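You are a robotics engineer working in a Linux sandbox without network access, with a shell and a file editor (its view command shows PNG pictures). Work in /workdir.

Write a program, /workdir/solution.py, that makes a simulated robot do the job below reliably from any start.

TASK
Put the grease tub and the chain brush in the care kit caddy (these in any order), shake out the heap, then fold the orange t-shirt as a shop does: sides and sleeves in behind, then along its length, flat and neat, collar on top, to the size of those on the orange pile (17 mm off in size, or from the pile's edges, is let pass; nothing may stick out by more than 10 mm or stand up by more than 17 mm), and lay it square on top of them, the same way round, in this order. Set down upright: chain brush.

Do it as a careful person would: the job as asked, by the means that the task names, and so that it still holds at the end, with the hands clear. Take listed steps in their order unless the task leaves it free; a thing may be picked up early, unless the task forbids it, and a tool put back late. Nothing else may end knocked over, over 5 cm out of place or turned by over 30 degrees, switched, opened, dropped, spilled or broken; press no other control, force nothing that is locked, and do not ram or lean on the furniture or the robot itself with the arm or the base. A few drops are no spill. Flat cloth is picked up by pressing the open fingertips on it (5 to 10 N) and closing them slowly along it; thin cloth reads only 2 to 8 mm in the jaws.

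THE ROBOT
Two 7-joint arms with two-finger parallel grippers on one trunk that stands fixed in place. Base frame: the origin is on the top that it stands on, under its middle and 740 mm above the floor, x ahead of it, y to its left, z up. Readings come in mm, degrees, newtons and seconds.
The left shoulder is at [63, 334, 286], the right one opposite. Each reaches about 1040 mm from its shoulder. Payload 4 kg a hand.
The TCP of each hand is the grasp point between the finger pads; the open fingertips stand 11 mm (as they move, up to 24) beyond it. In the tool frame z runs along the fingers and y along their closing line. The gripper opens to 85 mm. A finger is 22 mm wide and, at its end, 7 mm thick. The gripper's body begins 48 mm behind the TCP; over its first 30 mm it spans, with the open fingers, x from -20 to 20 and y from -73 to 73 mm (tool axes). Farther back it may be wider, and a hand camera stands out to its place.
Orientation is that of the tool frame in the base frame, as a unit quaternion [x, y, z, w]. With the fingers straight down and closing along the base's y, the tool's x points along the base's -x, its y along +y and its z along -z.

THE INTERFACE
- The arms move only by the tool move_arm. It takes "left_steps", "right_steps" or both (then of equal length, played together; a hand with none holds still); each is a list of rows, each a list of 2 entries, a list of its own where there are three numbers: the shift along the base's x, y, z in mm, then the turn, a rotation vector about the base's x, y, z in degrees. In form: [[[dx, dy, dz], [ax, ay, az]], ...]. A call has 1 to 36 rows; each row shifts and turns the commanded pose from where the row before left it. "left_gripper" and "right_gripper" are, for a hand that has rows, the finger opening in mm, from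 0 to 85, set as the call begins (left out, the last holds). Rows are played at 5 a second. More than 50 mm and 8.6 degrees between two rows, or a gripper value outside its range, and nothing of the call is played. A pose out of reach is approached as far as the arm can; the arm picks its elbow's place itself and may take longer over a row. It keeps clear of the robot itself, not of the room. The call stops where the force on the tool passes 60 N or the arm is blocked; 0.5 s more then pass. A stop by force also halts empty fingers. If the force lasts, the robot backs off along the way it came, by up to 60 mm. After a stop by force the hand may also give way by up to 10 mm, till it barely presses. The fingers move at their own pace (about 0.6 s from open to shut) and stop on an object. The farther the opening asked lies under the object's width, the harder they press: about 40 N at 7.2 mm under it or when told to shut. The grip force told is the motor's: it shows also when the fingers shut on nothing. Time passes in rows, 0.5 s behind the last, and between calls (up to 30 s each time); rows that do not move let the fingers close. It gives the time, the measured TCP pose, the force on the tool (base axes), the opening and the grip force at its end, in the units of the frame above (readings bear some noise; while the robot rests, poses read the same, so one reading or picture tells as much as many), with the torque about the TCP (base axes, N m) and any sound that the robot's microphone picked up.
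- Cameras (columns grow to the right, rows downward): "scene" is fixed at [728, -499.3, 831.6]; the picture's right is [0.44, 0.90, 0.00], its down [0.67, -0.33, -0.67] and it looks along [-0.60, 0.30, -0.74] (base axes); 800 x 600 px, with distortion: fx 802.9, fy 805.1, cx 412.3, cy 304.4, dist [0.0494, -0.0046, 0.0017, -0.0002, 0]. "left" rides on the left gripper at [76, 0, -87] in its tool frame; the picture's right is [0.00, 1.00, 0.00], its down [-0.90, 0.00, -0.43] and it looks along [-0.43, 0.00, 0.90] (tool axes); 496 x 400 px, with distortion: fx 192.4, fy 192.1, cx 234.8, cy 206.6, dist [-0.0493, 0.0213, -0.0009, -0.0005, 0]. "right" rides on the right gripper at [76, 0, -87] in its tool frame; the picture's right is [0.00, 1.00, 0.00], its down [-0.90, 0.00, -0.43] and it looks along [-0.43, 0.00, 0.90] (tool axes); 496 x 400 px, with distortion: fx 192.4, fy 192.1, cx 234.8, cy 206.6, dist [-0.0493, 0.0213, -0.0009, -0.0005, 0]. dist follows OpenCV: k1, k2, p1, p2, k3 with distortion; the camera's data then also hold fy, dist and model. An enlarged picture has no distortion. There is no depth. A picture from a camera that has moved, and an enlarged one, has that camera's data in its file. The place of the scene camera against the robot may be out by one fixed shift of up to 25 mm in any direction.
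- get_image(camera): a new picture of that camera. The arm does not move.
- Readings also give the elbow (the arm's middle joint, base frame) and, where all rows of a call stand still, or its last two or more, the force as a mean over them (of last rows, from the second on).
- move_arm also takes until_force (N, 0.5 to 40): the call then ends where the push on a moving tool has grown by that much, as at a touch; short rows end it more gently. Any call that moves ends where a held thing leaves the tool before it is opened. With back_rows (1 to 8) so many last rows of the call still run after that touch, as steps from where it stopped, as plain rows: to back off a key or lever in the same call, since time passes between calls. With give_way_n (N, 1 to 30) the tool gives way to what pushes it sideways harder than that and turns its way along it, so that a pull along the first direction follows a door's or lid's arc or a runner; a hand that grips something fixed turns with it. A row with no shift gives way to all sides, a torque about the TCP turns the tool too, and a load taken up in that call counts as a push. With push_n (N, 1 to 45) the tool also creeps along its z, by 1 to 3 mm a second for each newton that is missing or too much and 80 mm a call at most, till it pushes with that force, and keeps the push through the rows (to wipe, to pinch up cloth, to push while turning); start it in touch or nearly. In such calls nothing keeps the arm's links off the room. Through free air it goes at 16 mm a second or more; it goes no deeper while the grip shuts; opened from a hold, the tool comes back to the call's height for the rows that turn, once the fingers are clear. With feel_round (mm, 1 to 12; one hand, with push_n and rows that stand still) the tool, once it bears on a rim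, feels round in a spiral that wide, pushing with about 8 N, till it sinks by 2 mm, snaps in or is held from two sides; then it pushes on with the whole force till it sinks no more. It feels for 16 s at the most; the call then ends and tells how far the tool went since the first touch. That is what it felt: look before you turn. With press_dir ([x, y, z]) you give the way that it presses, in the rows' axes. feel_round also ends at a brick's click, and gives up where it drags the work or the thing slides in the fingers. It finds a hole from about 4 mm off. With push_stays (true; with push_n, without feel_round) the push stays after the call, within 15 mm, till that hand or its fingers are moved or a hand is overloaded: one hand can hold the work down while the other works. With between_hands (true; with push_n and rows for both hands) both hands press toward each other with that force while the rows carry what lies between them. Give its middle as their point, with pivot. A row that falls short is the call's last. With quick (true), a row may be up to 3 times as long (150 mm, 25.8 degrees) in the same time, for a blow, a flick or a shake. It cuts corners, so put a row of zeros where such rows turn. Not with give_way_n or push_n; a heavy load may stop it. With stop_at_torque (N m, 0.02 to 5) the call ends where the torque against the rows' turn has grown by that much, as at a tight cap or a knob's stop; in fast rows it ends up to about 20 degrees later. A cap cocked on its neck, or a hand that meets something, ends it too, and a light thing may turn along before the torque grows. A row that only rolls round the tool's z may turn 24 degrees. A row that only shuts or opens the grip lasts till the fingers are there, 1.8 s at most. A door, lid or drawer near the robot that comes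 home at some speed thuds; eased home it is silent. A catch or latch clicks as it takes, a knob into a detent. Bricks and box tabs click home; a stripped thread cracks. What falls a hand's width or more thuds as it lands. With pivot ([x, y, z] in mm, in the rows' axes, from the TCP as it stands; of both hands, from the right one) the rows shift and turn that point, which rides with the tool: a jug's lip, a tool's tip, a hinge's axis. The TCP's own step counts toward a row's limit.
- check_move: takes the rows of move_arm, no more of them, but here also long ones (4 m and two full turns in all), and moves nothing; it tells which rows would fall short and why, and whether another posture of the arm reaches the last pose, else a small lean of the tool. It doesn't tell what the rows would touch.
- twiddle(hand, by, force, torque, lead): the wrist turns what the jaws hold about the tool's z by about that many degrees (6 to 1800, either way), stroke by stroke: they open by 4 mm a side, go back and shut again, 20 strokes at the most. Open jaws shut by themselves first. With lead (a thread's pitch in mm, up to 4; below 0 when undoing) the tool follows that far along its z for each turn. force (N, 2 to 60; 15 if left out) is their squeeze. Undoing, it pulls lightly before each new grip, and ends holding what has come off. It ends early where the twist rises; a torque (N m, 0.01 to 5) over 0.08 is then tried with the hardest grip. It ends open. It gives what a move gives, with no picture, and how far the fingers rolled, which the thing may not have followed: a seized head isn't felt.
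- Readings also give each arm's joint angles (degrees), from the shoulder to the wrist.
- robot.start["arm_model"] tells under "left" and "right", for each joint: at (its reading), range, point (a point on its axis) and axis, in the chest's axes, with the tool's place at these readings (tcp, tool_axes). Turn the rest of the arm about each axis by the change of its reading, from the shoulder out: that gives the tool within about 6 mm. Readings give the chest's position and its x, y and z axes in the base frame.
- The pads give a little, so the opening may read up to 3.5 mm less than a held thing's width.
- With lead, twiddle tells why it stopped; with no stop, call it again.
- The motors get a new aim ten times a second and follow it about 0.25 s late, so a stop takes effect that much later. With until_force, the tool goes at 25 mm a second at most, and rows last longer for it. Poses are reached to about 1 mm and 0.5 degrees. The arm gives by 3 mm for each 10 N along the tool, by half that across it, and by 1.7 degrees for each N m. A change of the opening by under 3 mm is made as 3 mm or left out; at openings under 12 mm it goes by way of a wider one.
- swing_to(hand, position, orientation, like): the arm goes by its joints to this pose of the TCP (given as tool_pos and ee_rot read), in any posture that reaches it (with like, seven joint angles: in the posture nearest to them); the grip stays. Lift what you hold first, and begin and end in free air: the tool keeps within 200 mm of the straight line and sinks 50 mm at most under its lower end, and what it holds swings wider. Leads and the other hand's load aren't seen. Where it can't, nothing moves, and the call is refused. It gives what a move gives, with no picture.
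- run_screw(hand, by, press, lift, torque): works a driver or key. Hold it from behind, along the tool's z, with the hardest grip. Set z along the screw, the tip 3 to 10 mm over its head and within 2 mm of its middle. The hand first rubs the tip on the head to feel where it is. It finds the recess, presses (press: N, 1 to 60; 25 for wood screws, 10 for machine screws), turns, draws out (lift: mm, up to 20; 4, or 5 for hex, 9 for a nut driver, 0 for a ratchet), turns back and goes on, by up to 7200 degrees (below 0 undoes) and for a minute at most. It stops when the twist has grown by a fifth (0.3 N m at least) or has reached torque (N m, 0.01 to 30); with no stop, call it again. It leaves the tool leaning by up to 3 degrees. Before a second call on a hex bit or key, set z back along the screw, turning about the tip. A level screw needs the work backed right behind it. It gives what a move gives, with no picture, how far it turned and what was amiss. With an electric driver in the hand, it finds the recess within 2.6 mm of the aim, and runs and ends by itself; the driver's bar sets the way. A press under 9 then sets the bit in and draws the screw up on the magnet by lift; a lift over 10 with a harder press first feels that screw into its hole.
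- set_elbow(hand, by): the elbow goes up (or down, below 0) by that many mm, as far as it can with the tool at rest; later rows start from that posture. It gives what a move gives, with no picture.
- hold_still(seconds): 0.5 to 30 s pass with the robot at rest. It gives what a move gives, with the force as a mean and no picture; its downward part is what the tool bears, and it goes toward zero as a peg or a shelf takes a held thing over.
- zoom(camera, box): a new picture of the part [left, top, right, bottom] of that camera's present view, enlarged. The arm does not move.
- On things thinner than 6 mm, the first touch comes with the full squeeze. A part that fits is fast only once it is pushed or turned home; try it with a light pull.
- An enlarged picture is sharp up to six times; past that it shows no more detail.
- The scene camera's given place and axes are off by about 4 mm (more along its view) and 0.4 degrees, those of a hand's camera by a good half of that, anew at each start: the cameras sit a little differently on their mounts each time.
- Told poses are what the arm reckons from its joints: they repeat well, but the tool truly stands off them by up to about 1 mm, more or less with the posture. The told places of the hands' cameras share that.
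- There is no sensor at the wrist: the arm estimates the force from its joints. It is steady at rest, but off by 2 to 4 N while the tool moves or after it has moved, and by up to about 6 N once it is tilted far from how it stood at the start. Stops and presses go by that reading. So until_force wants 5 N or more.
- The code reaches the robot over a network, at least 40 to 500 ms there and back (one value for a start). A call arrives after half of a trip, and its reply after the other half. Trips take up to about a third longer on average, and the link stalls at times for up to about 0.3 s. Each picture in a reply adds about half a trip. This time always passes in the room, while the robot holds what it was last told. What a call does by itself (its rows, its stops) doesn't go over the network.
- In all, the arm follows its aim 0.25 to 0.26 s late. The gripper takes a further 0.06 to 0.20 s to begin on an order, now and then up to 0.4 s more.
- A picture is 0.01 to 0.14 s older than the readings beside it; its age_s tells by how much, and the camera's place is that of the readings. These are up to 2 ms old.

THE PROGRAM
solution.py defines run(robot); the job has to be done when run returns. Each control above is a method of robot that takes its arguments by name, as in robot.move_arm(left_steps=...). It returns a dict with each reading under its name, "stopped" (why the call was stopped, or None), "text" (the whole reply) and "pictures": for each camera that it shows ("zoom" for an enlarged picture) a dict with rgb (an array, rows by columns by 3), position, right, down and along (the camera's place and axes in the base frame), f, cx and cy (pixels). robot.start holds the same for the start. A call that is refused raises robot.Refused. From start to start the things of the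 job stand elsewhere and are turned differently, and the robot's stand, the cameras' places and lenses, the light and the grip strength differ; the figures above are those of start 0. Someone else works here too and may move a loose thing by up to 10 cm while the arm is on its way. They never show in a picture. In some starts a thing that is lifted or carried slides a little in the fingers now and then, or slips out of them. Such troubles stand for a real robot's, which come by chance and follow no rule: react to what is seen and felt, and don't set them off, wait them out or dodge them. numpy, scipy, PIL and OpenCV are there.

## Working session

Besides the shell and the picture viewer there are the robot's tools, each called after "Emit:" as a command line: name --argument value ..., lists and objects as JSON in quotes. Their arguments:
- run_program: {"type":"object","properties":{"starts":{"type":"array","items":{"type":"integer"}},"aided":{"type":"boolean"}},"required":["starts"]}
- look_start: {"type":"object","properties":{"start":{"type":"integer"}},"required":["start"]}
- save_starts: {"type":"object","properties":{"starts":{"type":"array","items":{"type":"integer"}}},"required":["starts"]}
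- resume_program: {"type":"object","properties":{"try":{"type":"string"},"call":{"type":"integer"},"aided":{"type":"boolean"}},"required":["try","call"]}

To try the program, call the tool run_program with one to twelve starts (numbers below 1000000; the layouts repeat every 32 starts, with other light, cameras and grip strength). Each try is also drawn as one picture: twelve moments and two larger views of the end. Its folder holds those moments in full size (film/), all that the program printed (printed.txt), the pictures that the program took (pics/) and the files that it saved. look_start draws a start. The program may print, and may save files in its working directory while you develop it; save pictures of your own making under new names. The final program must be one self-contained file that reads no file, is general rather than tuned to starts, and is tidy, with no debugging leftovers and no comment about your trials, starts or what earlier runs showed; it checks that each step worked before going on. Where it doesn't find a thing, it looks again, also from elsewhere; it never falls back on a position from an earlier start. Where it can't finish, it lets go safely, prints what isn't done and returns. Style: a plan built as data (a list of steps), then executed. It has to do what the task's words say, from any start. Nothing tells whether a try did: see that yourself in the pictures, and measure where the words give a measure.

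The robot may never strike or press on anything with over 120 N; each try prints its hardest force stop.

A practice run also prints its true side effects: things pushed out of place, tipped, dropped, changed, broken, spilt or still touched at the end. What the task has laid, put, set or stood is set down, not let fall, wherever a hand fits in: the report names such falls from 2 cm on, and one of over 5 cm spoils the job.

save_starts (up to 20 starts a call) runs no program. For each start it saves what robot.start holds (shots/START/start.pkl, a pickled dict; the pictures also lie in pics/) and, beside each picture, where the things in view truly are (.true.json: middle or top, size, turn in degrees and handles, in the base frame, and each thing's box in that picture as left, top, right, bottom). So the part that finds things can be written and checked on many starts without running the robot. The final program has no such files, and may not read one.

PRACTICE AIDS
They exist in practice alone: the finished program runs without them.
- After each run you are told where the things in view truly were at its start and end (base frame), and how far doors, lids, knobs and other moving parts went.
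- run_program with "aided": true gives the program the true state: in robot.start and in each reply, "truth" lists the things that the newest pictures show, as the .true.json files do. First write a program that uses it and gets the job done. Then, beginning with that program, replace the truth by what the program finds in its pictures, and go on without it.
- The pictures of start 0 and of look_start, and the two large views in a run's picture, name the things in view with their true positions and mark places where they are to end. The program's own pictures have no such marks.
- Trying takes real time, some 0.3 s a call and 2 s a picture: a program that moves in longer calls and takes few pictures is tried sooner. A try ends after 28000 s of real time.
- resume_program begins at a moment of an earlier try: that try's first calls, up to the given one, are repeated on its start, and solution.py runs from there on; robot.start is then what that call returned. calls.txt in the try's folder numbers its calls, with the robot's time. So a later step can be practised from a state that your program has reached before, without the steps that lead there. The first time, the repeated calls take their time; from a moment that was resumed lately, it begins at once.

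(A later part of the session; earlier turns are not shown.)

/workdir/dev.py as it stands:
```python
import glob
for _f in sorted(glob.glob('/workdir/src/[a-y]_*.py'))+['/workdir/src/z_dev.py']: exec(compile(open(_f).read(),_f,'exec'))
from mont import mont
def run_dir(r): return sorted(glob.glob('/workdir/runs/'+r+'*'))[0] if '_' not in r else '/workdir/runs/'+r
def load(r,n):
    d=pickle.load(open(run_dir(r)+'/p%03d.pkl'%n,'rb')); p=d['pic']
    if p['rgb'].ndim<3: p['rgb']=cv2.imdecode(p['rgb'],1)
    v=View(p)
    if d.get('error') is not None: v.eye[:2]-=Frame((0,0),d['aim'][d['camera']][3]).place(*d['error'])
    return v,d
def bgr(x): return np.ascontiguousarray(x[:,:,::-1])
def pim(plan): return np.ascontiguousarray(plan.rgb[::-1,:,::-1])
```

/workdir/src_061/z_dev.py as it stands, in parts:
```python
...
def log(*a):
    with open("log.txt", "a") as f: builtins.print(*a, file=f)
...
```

```bash
cd /workdir; cat src/y_plan.py src/z_dev.py ex31.py build.sh
```

```text
# ---------------------------------------------------------------------------------------------
# The plan. Each step has a name, an action with its arguments, and the step from which the work
# is taken up again if it goes wrong (None where that would not help).
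# ---------------------------------------------------------------------------------------------
KIT, HEAP, SIDES = "find the care kit", "open the heap", "fold the first side in"
PLAN = [
    ("check the left hand's camera", check_camera, (), "check the left hand's camera"),
    ("make room for the right hand", make_room, (), "make room for the right hand"),
    (KIT, look_over_kit, (), KIT),
    ("put the grease tub in the caddy", stow, (TUB,), KIT),
    ("put the chain brush in the caddy", stow, (BRUSH,), KIT),
    (HEAP, open_heap, (), HEAP),
    ("shake the shirt by its sleeves", shake_by_sleeves, (), HEAP),
    ("shake the shirt by its hem", shake_by_hem, (), HEAP),
    ("lay the shirt face down", lay_face_down, (), HEAP),
    ("stretch the sleeves", stretch_sleeves, (), SIDES),
    (SIDES, fold_side, (-1,), SIDES),
    ("fold the second side in", fold_side, (1,), SIDES),
    ("fold the shirt along its length", fold_length, (), SIDES),
    ("find the pile", find_pile, (), "find the pile"),
    ("make room at the shirt's shoulders", clear_bottles, (), SIDES),
    ("lift the folded shirt", take_shoulders, (), SIDES),
    ("lay the shirt on the pile", lay_on_pile, (), None),
    ("pat the shirt flat", pat_down, ((30,),), "pat the shirt flat"),
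    ("smooth the collar", smooth_collar, (), "draw the shirt square"),
    ("draw the shirt square", draw_square, (), "pat down what still stands up"),
    ("pat down what still stands up", pat_down, ((32, 33, 34),), "pat down what still stands up"),
    ("get the shirt square and flat on the pile", check_pile, (), None),
]
TRIES = 3


class Job:
    """What is known about the bench."""

    def __init__(self, robot):
        self.arms = Arms(robot)
        self.caddy, self.bottles, self.places = None, [], {}
        self.shirt, self.sight, self.held = None, None, None
        self.pile, self.relief = None, None


def let_go(job):
    """Sets down what the hands hold, opens them and draws them back."""
    arms, job.sight, job.relief = job.arms, None, None
    shut = [hand for hand in HANDS if arms.opening[hand] < max(arms.gap(hand) - 3, 1)]
    high = {hand: arms.aim[hand] for hand in shut if arms.gap(hand) > 0.6 and arms.aim[hand][2] > 12}
    with contextlib.suppress(Trouble, arms.robot.Refused):
        if any(arms.gap(hand) > 15 for hand in high):
            arms.go({hand: moved(q, up=8 - q[2]) for hand, q in high.items()}, step=5, until_force=7)
        elif high:
            arms.go(arms.plan({hand: [moved(q[:4], up=12 - q[2])] for hand, q in high.items()}), step=10, until_force=9)
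    for hand in HANDS:
        with contextlib.suppress(Trouble, arms.robot.Refused):
            if hand in shut:
                arms.grip([hand], min(arms.gap(hand) + 20, 85))
            if arms.aim[hand][2] < 130:
                arms.go({hand: backed_off(arms.aim[hand], 90)}, step=20)


def run(robot):
    job, names = Job(robot), [step[0] for step in PLAN]
    index, failures = 0, []
    while index < len(PLAN):
        name, action, arguments, again = PLAN[index]
        log("==", name, "call", DEV.get("calls", 0), "pic", DEV["n"]) #DEV
        dev_save(job, name) #DEV
        try:
            action(job, *arguments)
            index += 1
        except (Trouble, robot.Refused, ValueError, IndexError) as trouble:
            print("Could not %s: %s." % (name, trouble))
            log("TROUBLE", repr(trouble), "" if isinstance(trouble, Trouble) else __import__("traceback").format_exc()) #DEV
            let_go(job)
            failures.append(name)
            if again is None or failures.count(name) == TRIES:
                print("Not done: %s." % "; ".join(names[index:]))
                return
            index = names.index(HEAP if isinstance(trouble, Spoilt) and again == SIDES else again)
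    print("Done: the tub and the brush are in the caddy, and the folded shirt lies on the pile.")


import pickle, time, builtins
def log(*a):
    with open("log.txt", "a") as f: builtins.print(*a, file=f)
DEV = {"n": 0, "t": time.time(), "truth": None}
def dev_shirt(reply):
    for t in reply.get("truth") or []:
        if t["name"] == "orange t-shirt":
            DEV["truth"] = t
            return t
def dev_corners():
    t = DEV["truth"]
    return np.array([BENCH.T @ c for c in t["own_corners"] + [t["neck"]]])
def trace_move(arms, chains, first, reply, before, options):
    for line in reply["text"].split("\n"):
        if not line.startswith(("left_", "right_", "time_s", "chest", "left joints", "right joints", "stopped in row 1 (", "stops so")):
            log("   >", line[:200])
    n = len(next(iter(chains.values()))[first:first + 37])
    full = {h: chains[h][first:first + 37] if h in chains else np.tile(arms.aim[h], (n, 1)) for h in HANDS}
    sw = {h: np.linspace(arms.chain[h].swivel(before[h]), arms.chain[h].swivel(arms.joints(h)), n) for h in HANDS}
    DEV["calls"] = DEV.get("calls", 0) + 1
    for h in chains:
        c = full[h]
        cl = clearances(h, c, arms.gap(h), sw[h], arms.things, arm_balls(other(h), full[other(h)], arms.gap(other(h)), sw[other(h)])[0])
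        tight = {k: (int(v.min()), int(v.argmin())) for k, v in cl.items() if v.min() < 10}
        q = arms.measured(h)
        log("#%d %s %2d r%3.0f t%.1f" % (DEV["calls"], h[0], len(c) - 1, time.time() - DEV["t"], reply["time_s"]), np.round(q).astype(int).tolist(),
              "e%.1f" % norm(q[:3] - arms.aim[h][:3]), "F", np.round(arms.force(h)).astype(int).tolist(), "gap", arms.gap(h),
              options or "", "sw%d" % sw[h][-1], "q", " ".join("%d" % j for j in arms.joints(h)), ("TIGHT %s" % tight) if tight else "")
    DEV["t"] = time.time()
def trace_picture(arms, camera, box, reply):
    DEV["n"] += 1
    DEV["calls"] = DEV.get("calls", 0) + 1
    t = dev_shirt(reply)
    log("#%d pic" % DEV["calls"], DEV["n"], camera, "zoom" if box is not None else "", *([np.round(dev_corners()).astype(int).tolist(), "open", t["lies_open"], "top", t["top_z"]] if t else []))
    p = dict(reply["pictures"][camera if box is None else "zoom"])
    p["rgb"] = cv2.imencode(".png", p["rgb"])[1]
    pickle.dump({"pic": p, "truth": reply.get("truth"), "aim": arms.aim, "camera": camera, "error": arms.camera_error.get(camera)}, open("p%03d.pkl" % DEV["n"], "wb"))
    DEV["t"] = time.time()
def dev_draw(name, plan, mask=None, points=(), lines=()):
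    im = np.ascontiguousarray(plan.rgb[:, :, ::-1])
    if mask is not None:
        cv2.drawContours(im, cv2.findContours(mask.astype(np.uint8), cv2.RETR_LIST, cv2.CHAIN_APPROX_NONE)[0], -1, (255, 255, 0), 1)
    px = lambda p: np.round((np.asarray(p)[..., :2] - plan.low) / plan.scale).astype(np.int32)
    for l in lines:
        cv2.polylines(im, [px(l)], True, (255, 0, 0), 1)
    for p in points:
        cv2.circle(im, tuple(px(p).tolist()), 4, (0, 255, 0), -1)
    cv2.imwrite("d%03d_%s.jpg" % (DEV["n"], name), im[::-1])

def dev_thing(robot, name, key="centre"):
    for t in robot.start.get("truth") or []:
        if t["name"] == name and key in t:
            return BENCH.T @ t[key]
def dev_variant(robot, n):
    return int(abs(robot.start["left_tool_pos"][0] + robot.start["right_tool_pos"][1]) * 10) % n

def dev_save(job, name):
    fr = lambda f: None if f is None else (f.origin.round(1).tolist(), round(float(f.angle), 2))
    state = {"name": name, "call": DEV.get("calls", 0), "time": job.arms.reading["time_s"], "caddy": fr(job.caddy), "bottles": [(c.round().tolist(), h) for c, h in job.bottles],
             "places": {k: fr(f) for k, f in job.places.items()}, "shirt": fr(job.shirt), "pile": fr(job.pile), "held": job.held and [float(x) for x in job.held],
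             "aim": {h: q.round(2).tolist() for h, q in job.arms.aim.items()}}
    with open("states.txt", "a") as f: builtins.print(repr(state), file=f)
def dev_job(robot, run='', name=''):
    dev_resume(robot)
    job = Job(robot)
    st = min([s for s in DEV_STATES if run in s['run'] and name in s['name']], key=lambda s: sum(norm(np.array(s["aim"][h][:3]) - job.arms.aim[h][:3]) for h in HANDS) + abs(s.get("time", robot.start["time_s"]) - robot.start["time_s"]) * 100)
    fr = lambda f: None if f is None else Frame(*f)
    job.caddy, job.shirt, job.pile = fr(st["caddy"]), fr(st["shirt"]), fr(st["pile"])
    job.held = st.get("held")
    job.bottles = [(np.array(c), h) for c, h in st["bottles"]]
    job.places = {k: fr(f) for k, f in st["places"].items()}
    job.arms.things = kit_rods(job)
    DEV["calls"] = st["call"]; DEV["start"] = st["run"]
    log("resumed", st["run"], st["name"], st["call"], robot.start["time_s"])
    return job
def dev_resume(robot, arms=None):
    if "arm_model" not in robot.start:
        robot.start["arm_model"] = DEV_MODEL
DEV_MODEL = {'left': {'at': [46.39, 37.13, 1.99, 43.58, -1.21, 99.3, 134.96], 'range': [[-175.0, 175.0], [-126.0, 126.0], [-175.0, 175.0], [2.0, 145.0], [-175.0, 175.0], [-117.0, 117.0], [-175.0, 175.0]], 'point': [[60.0, 330.0, -128.3], [63.9, 333.7, 0.0], [156.1, 246.2, 167.8], [239.2, 149.7, 335.4], [380.1, -0.3, 369.0], [453.9, -74.3, 386.1], [453.8, -74.5, 218.6]], 'axis': [[0.0, 0.0, -1.0], [0.7241, 0.6897, 0.0], [0.4163, -0.4371, 0.7973], [0.7046, 0.7093, 0.0209], [0.6977, -0.6978, 0.1618], [0.7071, 0.7071, 0.0001], [0.0001, 0.0, -1.0]], 'slides': [False, False, False, False, False, False, False], 'tcp': [453.8, -74.5, 76.6], 'tool_axes': [[-1.0, -0.0006, -0.0001], [-0.0006, 1.0, 0.0], [0.0001, 0.0, -1.0]]}, 'right':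 {'at': [-13.77, 17.53, 31.51, 77.56, -9.08, 87.4, -135.48], 'range': [[-175.0, 175.0], [-126.0, 126.0], [-175.0, 175.0], [2.0, 145.0], [-175.0, 175.0], [-117.0, 117.0], [-175.0, 175.0]], 'point': [[60.0, -330.0, -128.3], [58.7, -335.2, 0.0], [118.7, -356.5, 200.6], [184.7, -367.0, 400.3], [337.6, -508.4, 389.8], [413.2, -582.5, 385.0], [413.3, -582.3, 217.6]], 'axis': [[0.0, 0.0, 1.0], [0.238, 0.9713, 0.0], [-0.2925, 0.0717, -0.9536], [0.6869, 0.7095, -0.1574], [-0.7126, 0.7001, 0.0453], [0.7008, 0.7134, 0.0003], [-0.0002, -0.0002, 1.0]], 'slides': [False, False, False, False, False, False, False], 'tcp': [413.4, -582.3, 75.5], 'tool_axes': [[-1.0, -0.0005, -0.0002], [-0.0005, 1.0, 0.0002], [0.0002, 0.0002, -1.0]]}}


def shots(arms, down=200, half=130):
    q = (arms.aim["left"] + arms.aim["right"]) / 2
    arms.look("scene", arms.look("scene").box_round([[q[0] + a, q[1] + b, z] for a in (-half, half) for b in (-half, half) for z in (max(q[2] - down, 0), q[2] + 20)]))




def snap(job, name):
    job.arms.look("scene")
    C = job.shirt.own(dev_corners()[:, :2]).round().astype(int)
    log("snap", name, "n%d,%d h%d,%d %d,%d" % (*C[4], *C[0], *C[1]), job.arms.gap("left"), job.arms.gap("right"))


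_run = run
def run(robot):
    v = dev_variant(robot, 4); DEV["relay"] = v == 0; log("variant", v)
    _run(robot)
#!/bin/bash
cd /workdir; cat src/[a-y]_*.py src/z_dev.py "$@" > solution.py; python3 -c "import ast;ast.parse(open('solution.py').read())"; date
```

```bash
cd /workdir; for s in 69 81; do echo "== $s"; awk '/== open the heap/{c++} c==1' runs/061_start$s/log.txt | cut -c1-210 | head -40; done; ls runs/061_start69
```

```text
== 69
== open the heap call 39 pic 13
#40 r  6 r  5 t78.3 [329, 103, 376, 90, 0, 0] e0.8 F [1, 1, -1] gap 40.0  sw15 q -57 -8 -79 89 -7 91 23 
#41 swing right [-58.  -8. -79.  90.  -8.  92.  23.] [ 21.  -2. -12.  91.  -1.  91.  12.] 83.2 [-0.3  0.2  0.5 -0.1 -0.3  0.1]  gap 40.0
#42 pic 14 right  [[171, 267, 3], [233, 272, 2], [232, 198, 1], [234, 391, 1], [284, 282, 2]] open 0.22 top 65.0
#43 r  6 r  3 t85.7 [213, 255, 248, 100, 0, 0] e1.4 F [0, 0, 1] gap 40.0  sw-10 q 38 23 -21 86 8 72 -6 
#44 pic 15 right  [[171, 267, 3], [233, 272, 2], [232, 198, 1], [234, 391, 1], [284, 282, 2]] open 0.22 top 65.0
#45 pic 16 right zoom [[171, 267, 3], [233, 272, 2], [232, 198, 1], [234, 391, 1], [284, 282, 2]] open 0.22 top 65.0
#46 r  6 r  3 t88.5 [357, 250, 251, 100, 0, 0] e1.9 F [0, 1, -1] gap 40.0  sw-8 q 21 22 -18 86 7 72 13 
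#46 l  6 r  3 t88.5 [131, 292, 150, -23, 0, 0] e1.0 F [1, 1, 2] gap 40.5  sw-4 q 58 12 19 120 -5 48 33 
#47 l  7 r  6 t90.7 [133, 291, 1, -23, 0, 0] e2.5 F [-1, 3, 5] gap 40.5  sw-4 q 49 33 10 129 -19 17 45 
#48 l  2 r 24 t93.3 [134, 291, 3, -23, 0, 0] e3.8 F [-1, 2, 8] gap 4.1  sw-4 q 49 33 9 129 -19 17 45 
#49 l  2 r 13 t94.4 [133, 291, 10, -23, 0, 0] e1.5 F [0, 0, -1] gap 4.1  sw-5 q 49 32 10 129 -18 19 44 
#50 l  7 r 62 t97.4 [122, 295, 12, -23, 4, 0] e0.3 F [-1, 1, 2] gap 4.1  sw-2 q 46 30 7 135 -19 11 47 
#50 r  7 r 62 t97.4 [226, 388, 100, 83, -21, 21] e0.3 F [1, 0, 1] gap 40.0  sw-20 q 17 41 -30 99 -8 24 7 
#51 r  9 r 69 t100.1 [226, 389, 8, 119, -12, 21] e4.3 F [0, -1, 8] gap 34.0  sw-16 q 29 47 -20 103 11 10 22 
#52 r  2 r 47 t101.7 [224, 389, 8, 119, -12, 21] e4.8 F [0, 0, 8] gap 2.0  sw-16 q 29 47 -20 102 11 10 22 
#53 r  2 r 35 t102.8 [226, 387, 13, 119, -12, 21] e1.0 F [-1, 0, -1] gap 1.5  sw-16 q 29 47 -21 102 11 12 22 
pinch missed ['right']
#54 r  2 r 45 t104.4 [226, 387, 13, 119, -12, 21] e0.7 F [0, 0, -1] gap 33.6  sw-16 q 29 47 -21 102 11 12 22 
#55 r  4 r 44 t105.9 [226, 387, 9, 119, -12, 21] e4.7 F [0, -1, 8] gap 34.0  sw-16 q 29 47 -21 103 11 11 22 
#56 r  2 r179 t111.9 [224, 388, 9, 119, -12, 21] e5.7 F [0, -3, 9] gap 5.6  sw-16 q 29 47 -21 103 11 11 22 
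#57 r  2 r 52 t113.6 [226, 386, 14, 119, -11, 21] e0.7 F [0, 0, 0] gap 3.2  sw-15 q 29 46 -20 103 11 11 21 
   > stopped in row 23 (right hand): the arm was blocked; the commanded pose is now the measured one
#58 l 23 r125 t119.8 [78, 123, 478, 1, 3, 0] e18.7 F [13, 0, 0] gap 3.6  sw0 q 80 0 4 70 1 106 -31 
#58 r 23 r125 t119.8 [337, 129, 476, 4, -4, 3] e53.5 F [-14, 0, 0] gap 2.4  sw0 q 36 2 8 69 -5 107 -71 
TROUBLE Trouble('stopped in row 23 (right hand): the arm was blocked; the commanded pose is now the measured one') 
#59 l 36 r204 t134.7 [81, 121, 131, 1, 0, 0] e3.7 F [13, 1, 0] gap 3.6 {'until_force': 9} sw0 q 78 13 4 123 -1 42 -28 
#59 r 36 r204 t134.7 [339, 130, 127, 4, 0, 0] e1.7 F [-14, 0, 1] gap 2.4 {'until_force': 9} sw0 q 36 15 3 121 -1 42 -73 
#60 l 12 r 90 t140.1 [83, 121, 15, 1, -4, -7] e6.3 F [14, 1, 1] gap 4.1 {'until_force': 9} sw4 q 59 31 -7 130 -13 18 -10 
#60 r 12 r 90 t140.1 [339, 130, 14, 4, 0, 0] e2.9 F [-13, 0, 8] gap 2.4 {'until_force': 9} sw0 q 34 31 1 128 -3 19 -71 
#61 l  2 r 55 t142.6 [90, 120, 17, 1, -3, -8] e12.9 F [1, -1, 0] gap 23.9  sw5 q 59 31 -7 130 -13 19 -9 
#62 l  5 r 24 t144.4 [79, 133, 101, 1, -5, -7] e6.1 F [1, 1, -1] gap 23.9  sw2 q 59 18 -5 126 -10 38 -12 
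#63 r  2 r 20 t145.9 [345, 129, 11, 3, 1, 0] e8.2 F [-1, 0, 2] gap 22.4  sw0 q 35 32 3 128 -2 18 -72 
#64 r  5 r 18 t147.7 [346, 130, 101, 3, 1, 0] e8.4 F [-1, 1, -1] gap 22.4  sw1 q 37 18 4 124 -1 37 -73 
== 81
== open the heap call 38 pic 13
#39 r  6 r  5 t70.6 [332, 102, 376, 90, 0, 0] e1.8 F [-2, -1, 0] gap 40.6  sw1 q -10 -1 -42 90 0 90 12 
#40 swing right [-10.  -1. -42.  90.  -1.  91.  13.] [30. -2. -4. 91. -0. 91. 11.] 74.2 [ 0.3  0.1  0.4  0.   0.  -0.3]  gap 40.6
#41 pic 14 right  [[315, 249, 3], [373, 271, 2], [394, 200, 1], [339, 385, 2], [418, 295, 2]] open 0.22 top 65.0
#42 r  6 r  2 t76.3 [350, 254, 249, 100, 0, 0] e1.1 F [0, -3, 0] gap 41.0  sw-1 q 34 20 -1 87 0 71 18 
#43 pic 15 right  [[315, 249, 3], [373, 271, 2], [394, 200, 1], [339, 385, 2], [418, 295, 2]] open 0.22 top 65.0
#44 pic 16 right zoom [[315, 249, 3], [373, 271, 2], [394, 200, 1], [339, 385, 2], [418, 295, 2]] open 0.22 top 65.0
#45 r  8 r  3 t79.7 [496, 249, 250, 100, 0, 0] e1.3 F [0, -1, 0] gap 40.6  sw0 q 18 26 1 78 0 75 37 
#45 l  8 r  3 t79.7 [270, 261, 150, -6, 0, 0] e0.4 F [0, 4, 0] gap 40.6  sw-3 q 51 28 7 95 -4 56 8 
#46 l  7 r  7 t81.7 [271, 261, 1, -6, 0, 0] e1.9 F [0, 2, 6] gap 40.6  sw-2 q 49 42 4 103 -5 34 10 
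#47 l  2 r 30 t84.0 [272, 260, 3, -7, 0, 0] e3.9 F [-1, 2, 9] gap 3.9  sw-2 q 49 42 4 103 -5 33 10 
#48 l  2 r 13 t85.0 [270, 261, 9, -7, 0, 0] e0.6 F [1, 3, -1] gap 3.9  sw-2 q 49 41 4 103 -5 35 10 
#49 l  7 r 33 t87.8 [261, 262, 12, -6, 7, 4] e0.7 F [1, 3, -2] gap 3.9  sw-4 q 56 38 9 113 -2 22 3 
#49 r  7 r 33 t87.8 [333, 380, 100, 102, -17, 17] e0.9 F [1, 0, 0] gap 40.6  sw-11 q 16 40 -16 92 -17 37 41 
#50 r  9 r 29 t90.4 [332, 381, 5, 138, -9, 10] e3.6 F [0, -3, 8] gap 33.9  sw-11 q 24 50 -14 88 0 35 59 
#51 r  2 r 16 t91.8 [331, 381, 6, 138, -9, 10] e4.0 F [-1, -1, 7] gap 1.6  sw-11 q 24 50 -14 88 0 34 59 
#52 r  2 r 19 t92.8 [331, 381, 12, 138, -9, 10] e1.1 F [0, -2, -1] gap 1.2  sw-11 q 24 49 -14 88 0 35 59 
pinch missed ['right']
#53 r  2 r 22 t94.1 [331, 381, 12, 138, -9, 10] e1.2 F [0, -2, -1] gap 34.3  sw-11 q 24 49 -14 88 0 35 59 
#54 r  4 r 18 t95.5 [332, 380, 6, 138, -9, 9] e4.2 F [0, -2, 8] gap 34.3  sw-12 q 24 50 -14 88 0 34 59 
#55 r  2 r 19 t96.9 [332, 380, 7, 138, -9, 10] e5.0 F [0, -2, 8] gap 2.7  sw-12 q 24 49 -14 88 0 34 59 
#56 r  2 r 14 t97.8 [332, 378, 12, 138, -9, 10] e0.6 F [1, -1, 0] gap 2.7  sw-12 q 24 49 -14 88 0 35 59 
   > stopped in row 26 (right hand): the arm was blocked; the commanded pose is now the measured one
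#57 l 26 r 98 t104.5 [79, 123, 477, 1, 3, 0] e19.4 F [16, 2, 1] gap 3.9  sw0 q 66 0 -9 70 1 106 -31 
#57 r 26 r 98 t104.5 [339, 129, 476, 3, -4, 3] e51.5 F [-14, -2, -1] gap 2.0  sw1 q 49 1 22 69 -5 106 -71 
TROUBLE Trouble('stopped in row 26 (right hand): the arm was blocked; the commanded pose is now the measured one') 
#58 l 36 r169 t119.4 [81, 121, 130, 1, 1, 0] e3.7 F [13, 5, 1] gap 3.9 {'until_force': 9} sw2 q 66 13 -9 123 3 42 -34 
#58 r 36 r169 t119.4 [340, 129, 128, 3, 0, 0] e1.0 F [-15, -2, 2] gap 2.0 {'until_force': 9} sw5 q 48 15 18 122 -6 42 -68 
#59 l 12 r 83 t124.6 [83, 121, 14, 1, -3, -7] e5.1 F [14, 3, 1] gap 3.9 {'until_force': 9} sw8 q 55 32 -14 130 0 18 -23 
#59 r 12 r 83 t124.6 [340, 129, 13, 3, 0, 0] e1.6 F [-12, -2, 5] gap 2.0 {'until_force': 9} sw4 q 40 31 9 129 -15 19 -60 
#60 l  2 r 41 t126.8 [91, 121, 16, 1, -2, -7] e12.6 F [0, 1, -2] gap 24.2  sw8 q 54 32 -14 130 0 17 -23 
#61 l  5 r 25 t128.5 [79, 133, 100, 0, -5, -7] e6.7 F [1, 0, -1] gap 24.2  sw7 q 48 19 -19 125 -3 37 -19 
#62 r  2 r 14 t129.9 [347, 130, 11, 3, 1, 0] e7.9 F [0, -1, 0] gap 21.8  sw4 q 41 32 10 129 -15 19 -60 
#63 r  5 r 16 t131.6 [347, 130, 101, 3, 1, 0] e7.6 F [0, -1, 0] gap 21.8  sw5 q 47 18 17 124 -8 37 -66 
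calls.txt
d016_heap.jpg
d019_heap.jpg
d021_apex.jpg
d023_hem.jpg
d028_heap.jpg
film
film.png
log.txt
p001.pkl
p002.pkl
p003.pkl
p004.pkl
p005.pkl
p006.pkl
p007.pkl
p008.pkl
p009.pkl
p010.pkl
p011.pkl
p012.pkl
p013.pkl
p014.pkl
p015.pkl
p016.pkl
p017.pkl
p018.pkl
p019.pkl
p020.pkl
p021.pkl
p022.pkl
p023.pkl
p024.pkl
p025.pkl
p026.pkl
p027.pkl
p028.pkl
pics
printed.txt
solution.py
states.txt
```

```bash
cd /workdir; python3 fin.py 061 | cut -c1-200
```

```text
061_start64 TROUBLE Trouble('the grease tub is not in the jaws')  TROUBLE Slip('the load has slipped from the fingers')  TROUBLE OutOfReach('a pose was out of reach')  TROUBLE Trouble('stopped in row 
 65  L 249 4.7 7.4 y -125(-128)..101 len 229 top 53 -> x  -93.. 83 (-113.. 90) y -126(-130)..112 len 242 top 35 med 24 neck  -2,108 hem -60  39
 67  L 246 6.4 6.7 y -123(-125).. 98 len 223 top 36 -> x  -94.. 86 ( -98.. 91) y -124(-126)..101 len 227 top 32 med 18 neck -14, 98 hem  41  46
061_start69 TROUBLE Trouble('stopped in row 23 (right hand): the arm was blocked; the commanded pose is now the measured one')  TROUBLE Spoilt('the shirt does not lie spread out')  TROUBLE OutOfReach(
 72  L 237 7.1 7.6 y -110(-113)..110 len 223 top 44 -> x  -95.. 92 ( -96.. 95) y -112(-114)..115 len 229 top 32 med 24 neck  -5,100 hem  62  60
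 76  L 242 7.3 7.3 y -115(-116)..108 len 224 top 45 -> x  -87.. 91 ( -92.. 95) y -115(-116)..105 len 221 top 33 med 24 neck  -2, 93 hem  59  60
061_start81 TROUBLE Trouble('stopped in row 26 (right hand): the arm was blocked; the commanded pose is now the measured one')  TROUBLE Trouble('stopped in row 24 (right hand): the arm was blocked; th
 82  L 244 6.8 8.1 y -113(-119)..103 len 222 top 54 -> x  -91.. 96 ( -93..101) y -116(-120)..113 len 233 top 31 med 20 neck -15,110 hem  44  64
 83  L 242 4.8 7.2 y   -8( -94)..131 len 225 top 43 -> x -124.. -2 (-124.. 44) y   -7( -93)..131 len 224 top 28 med 17 neck -30, 99 hem  47  95
 85  L 229 4.1 7.1 y -102(-105)..103 len 208 top 43 -> x  -95.. 82 ( -99.. 87) y  -92(-111)..103 len 214 top 34 med 24 neck  -6, 78 hem  66  79
 87  L 240 6.5 8.0 y -108(-112)..115 len 227 top 44 -> x  -91.. 92 (-102.. 96) y -111(-113)..113 len 226 top 32 med 21 neck -14,102 hem  69  76
 93  L 232 4.7 7.3 y -106(-112)..100 len 212 top 50 -> x  -98.. 88 (-107.. 91) y -106(-113)..113 len 226 top 34 med 24 neck   0, 93 hem  60  77/workdir/fin.py:21: RuntimeWarning: All-NaN slice encountered
  xs=[np.nanmedian(f(np.where(m,X,np.nan)[60:220],1)) for f in (np.nanmin,np.nanmax)]; fold=np.nanmedian(np.nanmin(np.where(m,Y,np.nan)[:,65:185],0))
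```

```bash
cd /workdir; for d in runs/05[3-9]_start{5,17,49,3,35,29,61,14,69,81} runs/06[01]_start{5,17,49,3,35,29,61,14,93,67,69,81}; do [ -f $d/log.txt ] || continue; echo "== $d $(grep -c TROUBLE $d/log.txt)"; awk '/== open the heap/{c++} /== shake the shirt by its sleeves/{exit} c==1' $d/log.txt | grep -E "^#[0-9]+ r|missed|TROUBLE" | tail -n +4 | grep -vE "gap 40" | sed -E 's/r *[0-9]+ t[0-9.]+//; s/ q .*//' | head -9 | cut -c1-110; done
```

```text
== runs/054_start5 1
#42 r  5  [228, 384, 7, 82, -12, 21] e4.0 F [1, -1, 6] gap 34.8  sw-13
#43 r  2  [226, 385, 5, 83, -12, 21] e2.3 F [1, 0, 3] gap 1.5  sw-13
#44 r 20  [390, 215, 475, 0, 5, 3] e94.6 F [1, 0, -1] gap 0.0  sw5
TROUBLE stopped in row 18 (right hand): the held thing left the tool; the commanded pose is now the measured o
== runs/055_start5 1
#53 r  7  [227, 384, 100, 83, -17, 16] e0.6 F [0, 0, -2] gap 39.6  sw-11
#54 r  5  [227, 384, 7, 83, -12, 21] e3.8 F [1, 0, 6] gap 34.3  sw-11
#55 r  2  [227, 384, 5, 84, -12, 21] e1.9 F [1, 0, 2] gap 2.0  sw-11
#56 r  2  [227, 383, 13, 84, -12, 20] e1.0 F [0, 0, -3] gap 2.0  sw-11
#57 r 20  [391, 120, 476, 0, 3, 2] e1.4 F [0, 0, -2] gap 1.5  sw1
#58 r 16  [381, 381, 115, 0, 3, 2] e1.3 F [0, 1, 0] gap 1.5  sw12
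== runs/059_start5 0
#16 r  5  [227, 384, 4, 83, -5, 17] e1.7 F [0, -1, 3] gap 34.3  sw-1
#17 r  2  [226, 385, 4, 83, -5, 18] e1.8 F [0, 0, 2] gap 4.0  sw-1
#18 r  2  [228, 384, 13, 83, -5, 18] e1.4 F [0, 0, -4] gap 3.5  sw-1
#19 r 20  [391, 120, 475, 0, 4, 2] e1.4 F [1, 1, -2] gap 3.3  sw1
#20 r 16  [381, 381, 115, 0, 3, 2] e1.5 F [1, 0, 0] gap 3.3  sw16
== runs/056_start17 0
#15 r  5  [331, 380, 6, 100, -17, 17] e3.6 F [1, 0, 6] gap 34.4  sw-27
#16 r  2  [330, 379, 6, 100, -17, 17] e3.2 F [-1, -1, 8] gap 2.2  sw-27
#17 r  2  [329, 378, 13, 100, -17, 17] e0.9 F [0, 0, 1] gap 2.2  sw-26
#18 r 24  [390, 120, 476, 0, 3, 2] e0.3 F [-3, 1, 1] gap 1.9  sw0
#19 r 16  [380, 381, 116, 0, 3, 2] e1.0 F [-2, -2, 3] gap 1.9  sw-2
== runs/053_start3 1
#43 r  6  [218, 375, 101, 106, -21, 12] e0.8 F [0, -1, 0] gap 39.7  sw-14
#44 r  5  [218, 375, 5, 105, -12, 13] e2.7 F [2, -2, 6] gap 33.6  sw-11
#45 r  2  [219, 375, 4, 105, -13, 13] e1.9 F [3, -1, 4] gap 2.3  sw-11
#46 r 22  [390, 120, 476, 0, 4, 2] e0.6 F [0, 0, -1] gap 2.3  sw1
#47 r 16  [380, 381, 116, 0, 4, 2] e0.6 F [0, 0, 0] gap 2.3  sw13
== runs/057_start3 0
#45 r  5  [219, 375, 5, 104, -13, 13] e2.7 F [2, -2, 6] gap 34.5  sw-13
#46 r  2  [218, 375, 4, 104, -12, 13] e1.4 F [1, 0, 3] gap 2.3  sw-13
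#47 r  2  [218, 376, 12, 104, -12, 13] e0.6 F [1, 0, -1] gap 2.3  sw-13
#48 r 22  [390, 120, 476, 0, 4, 2] e0.1 F [-1, 0, 0] gap 2.0  sw0
#49 r 16  [380, 381, 116, 0, 3, 2] e0.8 F [-1, 0, 0] gap 2.0  sw8
== runs/053_start14 1
#52 r  7  [273, 373, 100, 98, -17, 17] e1.1 F [0, 1, 1] gap 39.6  sw-11
#53 r  5  [274, 372, 6, 98, -12, 13] e3.7 F [2, -1, 9] gap 34.0  sw-9
#54 r  2  [273, 372, 4, 99, -13, 13] e2.1 F [1, 1, 6] gap 2.4  sw-10
#55 r 22  [390, 120, 475, 0, 3, 2] e0.7 F [0, 1, 2] gap 2.4  sw1
#56 r 16  [380, 381, 116, 0, 3, 2] e0.8 F [1, 1, 1] gap 2.4  sw15
== runs/060_start29 5
#23 r  5  [188, 381, 7, 105, -17, 17] e3.7 F [1, 0, 8] gap 34.9  sw-20
#24 r  2  [187, 381, 6, 105, -17, 17] e2.4 F [1, 1, 7] gap 1.4  sw-20
#25 r  2  [187, 380, 13, 105, -17, 17] e1.0 F [-1, -1, 0] gap 1.4  sw-20
pinch missed ['right']
#26 r  2  [187, 380, 13, 105, -17, 17] e1.2 F [-1, -1, 0] gap 33.5  sw-20
#27 r  4  [190, 377, 7, 105, -13, 13] e5.5 F [1, 2, 8] gap 34.6  sw-16
#28 r  2  [188, 376, 6, 105, -13, 13] e3.9 F [-1, 0, 6] gap 0.0  sw-16
#29 r  2  [188, 374, 12, 104, -13, 13] e1.3 F [-1, 1, -1] gap 0.0  sw-16
pinch missed ['right']
== runs/060_start14 0
#25 r  5  [271, 373, 3, 100, -7, 11] e1.5 F [1, -2, 5] gap 34.4  sw-11
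#26 r  2  [271, 374, 4, 100, -6, 12] e3.0 F [0, 1, 5] gap 2.9  sw-11
#27 r  2  [271, 373, 12, 100, -6, 12] e0.3 F [1, 1, 0] gap 2.9  sw-11
#28 r 22  [390, 120, 476, 0, 4, 2] e0.4 F [1, 0, 1] gap 2.4  sw0
#29 r 16  [380, 380, 116, 0, 4, 2] e0.7 F [1, 1, 0] gap 2.4  sw4
== runs/061_start93 0
#52 r  6  [187, 383, 5, 127, -13, 13] e2.6 F [0, 0, 4] gap 34.8  sw-15
#53 r  2  [186, 384, 6, 127, -13, 13] e4.0 F [-1, -1, 6] gap 2.3  sw-15
#54 r  2  [187, 382, 13, 127, -13, 13] e1.3 F [0, 0, -1] gap 2.3  sw-14
#55 r 25  [391, 120, 476, 0, 4, 2] e0.7 F [0, 0, -1] gap 2.3  sw1
#56 r 16  [381, 381, 116, 0, 3, 2] e1.1 F [-1, -1, -1] gap 2.3  sw11
== runs/061_start67 1
#61 r  6  [217, 368, 5, 115, -4, 7] e4.1 F [-1, -3, 6] gap 34.7  sw-6
#62 r  2  [216, 369, 6, 115, -4, 7] e5.5 F [-1, -2, 8] gap 2.9  sw-7
#63 r  2  [217, 368, 11, 115, -4, 7] e1.1 F [-1, -1, 0] gap 2.9  sw-7
#64 r 22  [391, 119, 477, 0, 3, 2] e1.6 F [-1, 0, 1] gap 1.9  sw1
#65 r 16  [380, 380, 116, 0, 3, 2] e0.6 F [-2, -1, -3] gap 1.9  sw14
== runs/061_start69 4
#51 r  9  [226, 389, 8, 119, -12, 21] e4.3 F [0, -1, 8] gap 34.0  sw-16
#52 r  2  [224, 389, 8, 119, -12, 21] e4.8 F [0, 0, 8] gap 2.0  sw-16
#53 r  2  [226, 387, 13, 119, -12, 21] e1.0 F [-1, 0, -1] gap 1.5  sw-16
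pinch missed ['right']
#54 r  2  [226, 387, 13, 119, -12, 21] e0.7 F [0, 0, -1] gap 33.6  sw-16
#55 r  4  [226, 387, 9, 119, -12, 21] e4.7 F [0, -1, 8] gap 34.0  sw-16
#56 r  2  [224, 388, 9, 119, -12, 21] e5.7 F [0, -3, 9] gap 5.6  sw-16
#57 r  2  [226, 386, 14, 119, -11, 21] e0.7 F [0, 0, 0] gap 3.2  sw-15
#58 r 23  [337, 129, 476, 4, -4, 3] e53.5 F [-14, 0, 0] gap 2.4  sw0
== runs/061_start81 4
#50 r  9  [332, 381, 5, 138, -9, 10] e3.6 F [0, -3, 8] gap 33.9  sw-11
#51 r  2  [331, 381, 6, 138, -9, 10] e4.0 F [-1, -1, 7] gap 1.6  sw-11
#52 r  2  [331, 381, 12, 138, -9, 10] e1.1 F [0, -2, -1] gap 1.2  sw-11
pinch missed ['right']
#53 r  2  [331, 381, 12, 138, -9, 10] e1.2 F [0, -2, -1] gap 34.3  sw-11
#54 r  4  [332, 380, 6, 138, -9, 9] e4.2 F [0, -2, 8] gap 34.3  sw-12
#55 r  2  [332, 380, 7, 138, -9, 10] e5.0 F [0, -2, 8] gap 2.7  sw-12
#56 r  2  [332, 378, 12, 138, -9, 10] e0.6 F [1, -1, 0] gap 2.7  sw-12
#57 r 26  [339, 129, 476, 3, -4, 3] e51.5 F [-14, -2, -1] gap 2.0  sw1
```

```bash
cd /workdir; cat > v/m.py <<'E'
import cv2,sys,numpy as np
ims=[cv2.imread(f) for f in sys.argv[2:]]
s=float(sys.argv[1]); ims=[cv2.resize(i,None,fx=s,fy=s,interpolation=cv2.INTER_AREA if s<1 else cv2.INTER_CUBIC) for i in ims]
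h=max(i.shape[0] for i in ims)
cv2.imwrite('v/a.png',np.hstack([np.pad(i,((0,h-i.shape[0]),(0,4),(0,0))) for i in ims]))
E
python3 v/m.py 1.2 runs/061_start69/d016_heap.jpg runs/061_start81/d016_heap.jpg runs/061_start67/d0*_heap.jpg runs/061_start93/d0*_heap.jpg
```

```text
(no output)
```

View /workdir/v/a.png

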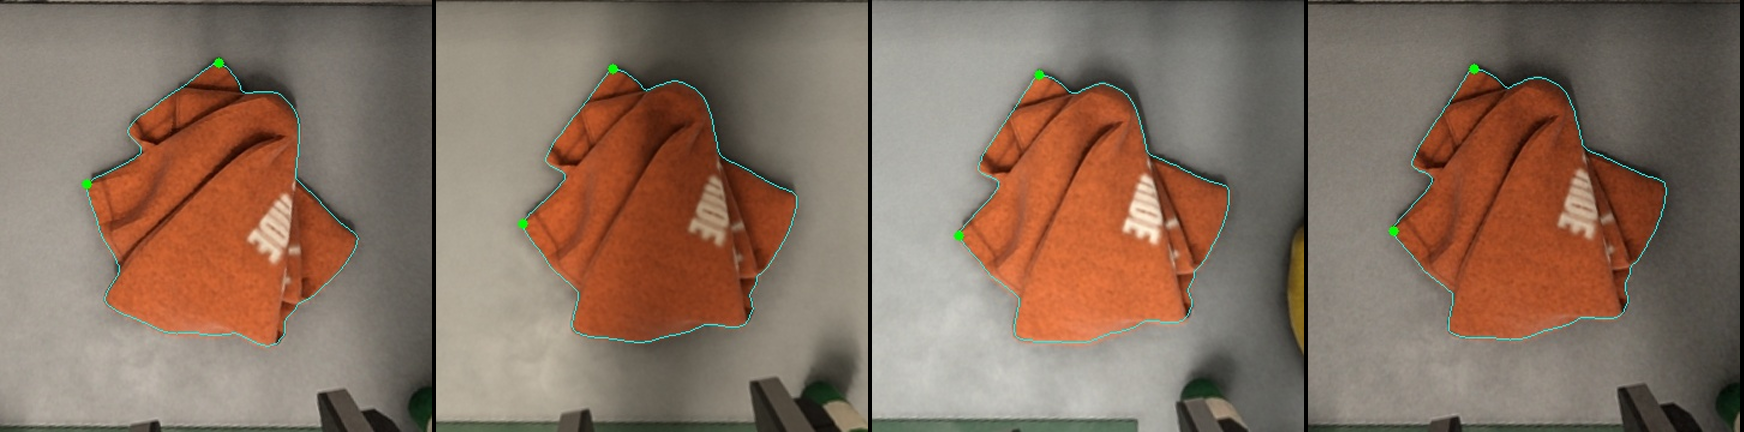

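```bash
cd /workdir; cat > tips.py <<'E'
import glob,re,numpy as np,sys
rows=[]
for d in sorted(glob.glob('runs/0[5-9]*')):
    if int(d[5:8])<int(sys.argv[1]): continue
    try: L=open(d+'/log.txt').read().split('\n')
    except: continue
    i=[k for k,l in enumerate(L) if l.startswith('== open the heap')]
    if not i: continue
    R=[]
    for l in L[i[0]+1:]:
        if l.startswith('== '): break
        m=re.match(r'#\d+ r +(\d+) r *\d+ t[\d.]+ (\[.*?\]) e([\d.]+) F (\[.*?\]) gap ([\d.]+)',l)
        if m: R.append((eval(m[2]),eval(m[4]),float(m[5])))
    k=[j for j,r in enumerate(R) if r[2]<20]
    if not k: continue
    q,F,g=R[k[0]]; a=np.radians(q[3]); al=q[4]*np.cos(a)+q[5]*np.sin(a); ca=-q[4]*np.sin(a)+q[5]*np.cos(a)
    rows.append((round(al),round(ca),d[5:].replace('_start','_'),q[2],F[2],g,R[k[0]+1][2] if len(R)>k[0]+1 else -1,R[-1][2]))
for r in sorted(rows,key=lambda r:-np.hypot(r[0],r[1]))[:int(sys.argv[2])]: print(*r)
print(np.percentile([r[6] for r in rows if np.hypot(r[0],r[1])<9],[0,5,25,50,75,100]),len(rows))
E
python3 tips.py 53 32; grep -B12 -A3 -m1 "Slip" runs/061_start64/log.txt | cut -c1-170
```

```text
20 14 055_5 5 2 2.0 2.0 1.5
20 14 056_17 6 8 2.2 2.2 1.9
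21 12 060_29 6 7 1.4 1.4 21.6
24 0 061_69 8 8 2.0 1.5 22.4
19 14 054_5 5 3 1.5 0.0 0.0
15 11 053_14 4 6 2.4 2.4 2.4
17 7 059_5 4 2 4.0 3.5 3.3
16 9 053_3 4 4 2.3 2.3 2.3
18 3 061_93 6 6 2.3 2.3 2.3
16 8 057_3 4 3 2.3 2.3 2.0
13 4 060_14 4 5 2.9 2.9 2.4
10 9 053_13 3 5 2.8 2.4 2.4
13 -1 061_81 6 7 1.6 1.2 21.8
12 5 055_15 4 4 3.7 3.1 2.7
11 6 054_15 4 8 4.4 4.4 4.4
11 6 054_19 4 5 2.9 2.4 2.4
11 6 056_15 4 4 3.7 3.7 3.1
8 2 061_83 3 8 3.6 3.6 3.6
8 -1 059_13 4 5 3.8 3.8 3.8
8 1 061_67 6 8 2.9 2.9 1.9
8 0 053_9 4 7 4.0 3.6 3.6
8 0 055_19 3 4 3.3 3.3 2.9
8 0 056_19 3 3 4.4 4.4 4.0
8 0 057_13 4 4 3.5 3.5 3.5
8 0 057_9 4 7 3.6 3.6 3.6
8 0 059_19 3 5 2.9 2.9 2.9
7 3 053_4 3 6 4.4 2.9 2.9
7 3 057_4 3 4 4.4 2.9 2.9
7 3 059_4 3 4 3.2 2.9 2.9
4 3 054_11 2 4 4.4 2.9 2.9
4 -1 053_20 3 4 3.2 2.9 2.9
4 1 054_12 3 4 4.0 4.0 4.0
[2.1 2.4 2.9 3.1 3.3 4.4] 96
#99 l 14 r  9 t230.5 [-23, 391, 130, -105, -7, 11] e0.6 F [0, -1, -1] gap 23.6  sw-3 q 80 3 53 141 15 41 110 
#99 r 14 r  9 t230.5 [-96, 114, 130, 75, 0, 0] e2.2 F [0, 1, 0] gap 24.0  sw-16 q 78 34 -26 92 17 57 -80 
#100 swing right [ 79.  35. -26.  92.  17.  57. -80.] [ 96.  32.   0.  93.  -0.  56. -66.] 233.4 [ 0.8  0.  -0.2 -0.1  0.2 -0.1]  gap 24.0
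#101 l  5 r 13 t235.3 [-21, 390, 3, -105, -17, 17] e1.6 F [-1, -1, 4] gap 34.0  sw-16 q 61 39 29 141 3 17 110 
#101 r  5 r 13 t235.3 [-98, 112, 2, 75, 0, 0] e2.3 F [0, 0, 4] gap 31.9  sw0 q 95 44 0 99 0 36 -65 
#102 l  2 r 59 t241.3 [-25, 390, 5, -105, -18, 17] e4.0 F [-5, 0, 13] gap 0.8  sw-16 q 61 39 29 141 3 19 110 
#102 r  2 r 59 t241.3 [-98, 113, 2, 75, 0, 0] e2.9 F [1, 1, 6] gap 4.0  sw0 q 95 44 0 99 0 36 -65 
#103 l  2 r 14 t242.5 [-23, 391, 11, -105, -17, 17] e0.4 F [0, -2, 0] gap 1.2  sw-16 q 62 37 29 141 4 19 110 
#103 r  2 r 14 t242.5 [-98, 112, 9, 75, 0, 0] e1.0 F [0, 0, 0] gap 3.6  sw0 q 95 43 0 99 0 37 -65 
   > stopped in row 5 (left hand): the held thing left the tool; the commanded pose is now the measured one
#104 l 16 r 18 t244.3 [34, 383, 82, -107, 0, 8] e386.5 F [-1, 0, -1] gap 0.0  sw-5 q 49 13 24 141 5 23 120 
#104 r 16 r 18 t244.3 [-52, 104, 82, 73, 0, 0] e387.2 F [0, 0, -1] gap 3.6  sw0 q 92 32 0 104 0 43 -64 
TROUBLE Slip('the load has slipped from the fingers') 
#105 r  7 r 36 t247.9 [-52, 104, 12, 73, 0, 0] e0.4 F [0, 1, 1] gap 3.6 {'until_force': 9} sw0 q 92 39 0 107 0 32 -64 
#106 l  2 r 17 t249.5 [34, 383, 82, -107, -1, 8] e0.1 F [-1, 1, -1] gap 19.9  sw-5 q 49 13 24 141 5 24 120 
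#107 l  5 r 21 t251.5 [35, 371, 172, -107, 0, 8] e0.9 F [-1, -1, 0] gap 19.9  sw0 q 55 -1 22 132 11 48 111 
```

```bash
cd /workdir; awk '/== put the chain/{c++} /== open the heap/{exit} c>=1' runs/061_start83/log.txt | cut -c1-150 | grep -v swing | head -50
```

```text
== put the chain brush in the caddy call 25 pic 10
#26 r  6 r  4 t48.0 [424, -31, 233, 81, 0, 0] e1.4 F [1, -1, 2] gap 40.0  sw12 q -49 -11 -41 123 -8 65 47 
#27 r  3 r  2 t49.5 [425, -29, 174, 80, -5, -17] e1.3 F [0, -2, 1] gap 40.0  sw-17 q -32 18 -53 119 18 69 4 
#29 r  2 r  4 t53.5 [416, -57, 88, 80, -5, -17] e0.8 F [1, 1, 1] gap 40.0  sw0 q 9 19 0 132 8 45 19 
#30 pic 11 right  [[234, 237, 3], [281, 278, 2], [325, 218, 1], [209, 373, 2], [314, 317, 2]] open 0.22 top 65.0
hover chain brush [411. -81.  12.  81.  -5. -17.] [ 0.5 -1.3]
#31 r 17 r  5 t57.6 [411, -82, 11, 80, -5, -17] e0.7 F [0, -1, 1] gap 40.0 {'until_force': 7} sw0 q 9 32 3 140 12 24 17 
#32 r  3 r  2 t59.4 [411, -82, 11, 80, -5, -17] e0.7 F [0, -1, 1] gap 13.2  sw0 q 9 32 3 140 12 24 17 
TROUBLE Trouble('the chain brush is not in the jaws') 
#33 r  5 r  3 t60.9 [419, -55, 97, 80, -5, -17] e0.9 F [0, -2, -3] gap 13.2  sw0 q 8 18 0 131 8 47 20 
== find the care kit call 33 pic 11
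#34 r  8 r  3 t63.3 [490, -79, 358, 90, 0, 0] e1.4 F [1, 0, -2] gap 13.2  sw-3 q -2 -10 11 101 2 88 58 
#35 pic 12 right  [[234, 237, 3], [281, 278, 2], [325, 218, 1], [209, 373, 2], [314, 317, 2]] open 0.22 top 65.0
#36 pic 13 right zoom [[234, 237, 3], [281, 278, 2], [325, 218, 1], [209, 373, 2], [314, 317, 2]] open 0.22 top 65.0
caddy 0.49
== put the grease tub in the caddy call 36 pic 13
== put the chain brush in the caddy call 36 pic 13
#37 r  5 r  4 t65.9 [401, 7, 252, 83, 0, 0] e1.5 F [-1, 0, 2] gap 40.0  sw1 q 4 -7 -6 119 0 68 26 
#38 r  2 r  2 t66.8 [400, 7, 193, 83, -2, -3] e0.6 F [0, 2, 1] gap 40.0  sw0 q 5 0 -7 125 0 58 25 
#39 r  2 r  1 t67.8 [398, 2, 104, 83, -2, -4] e0.9 F [1, 0, 1] gap 40.0  sw-2 q 6 11 -7 135 2 37 22 
#40 pic 14 right  [[234, 237, 3], [281, 278, 2], [325, 218, 1], [209, 373, 2], [314, 317, 2]] open 0.22 top 65.0
hover chain brush [394.  -3.  24.  83.  -2.  -3.] [ 1.2 -2.8]
#41 r 17 r  6 t71.9 [396, -6, 24, 83, -2, -4] e0.2 F [0, 0, 1] gap 40.0 {'until_force': 7} sw-2 q 9 25 -3 142 7 15 18 
#42 r  3 r  3 t73.7 [396, -6, 24, 83, -2, -4] e0.2 F [0, 0, 1] gap 20.4  sw-2 q 9 25 -3 142 7 15 18 
   > stopped in row 9 (right hand): the held thing left the tool; the commanded pose is now the measured one
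#43 r  9 r  4 t75.8 [521, -141, 58, 83, -2, -3] e1.2 F [1, -1, 0] gap 11.2  sw-2 q -33 20 -4 136 9 26 59 
TROUBLE Slip('the load has slipped from the fingers') 
#44 r  5 r  2 t77.3 [524, -135, 148, 83, -2, -3] e0.6 F [0, -1, -1] gap 11.2  sw-1 q -35 6 -6 128 4 47 63 
== find the care kit call 44 pic 14
#45 r  7 r  3 t79.4 [490, -79, 359, 90, 0, 0] e0.7 F [0, 0, -1] gap 11.2  sw3 q -30 -10 -10 101 -1 88 65 
#46 pic 15 right  [[234, 237, 3], [281, 278, 2], [325, 218, 1], [209, 373, 2], [314, 317, 2]] open 0.22 top 65.0
#47 pic 16 right zoom [[234, 237, 3], [281, 278, 2], [325, 218, 1], [209, 373, 2], [314, 317, 2]] open 0.22 top 65.0
caddy 0.49
== put the grease tub in the caddy call 47 pic 16
== put the chain brush in the caddy call 47 pic 16
```

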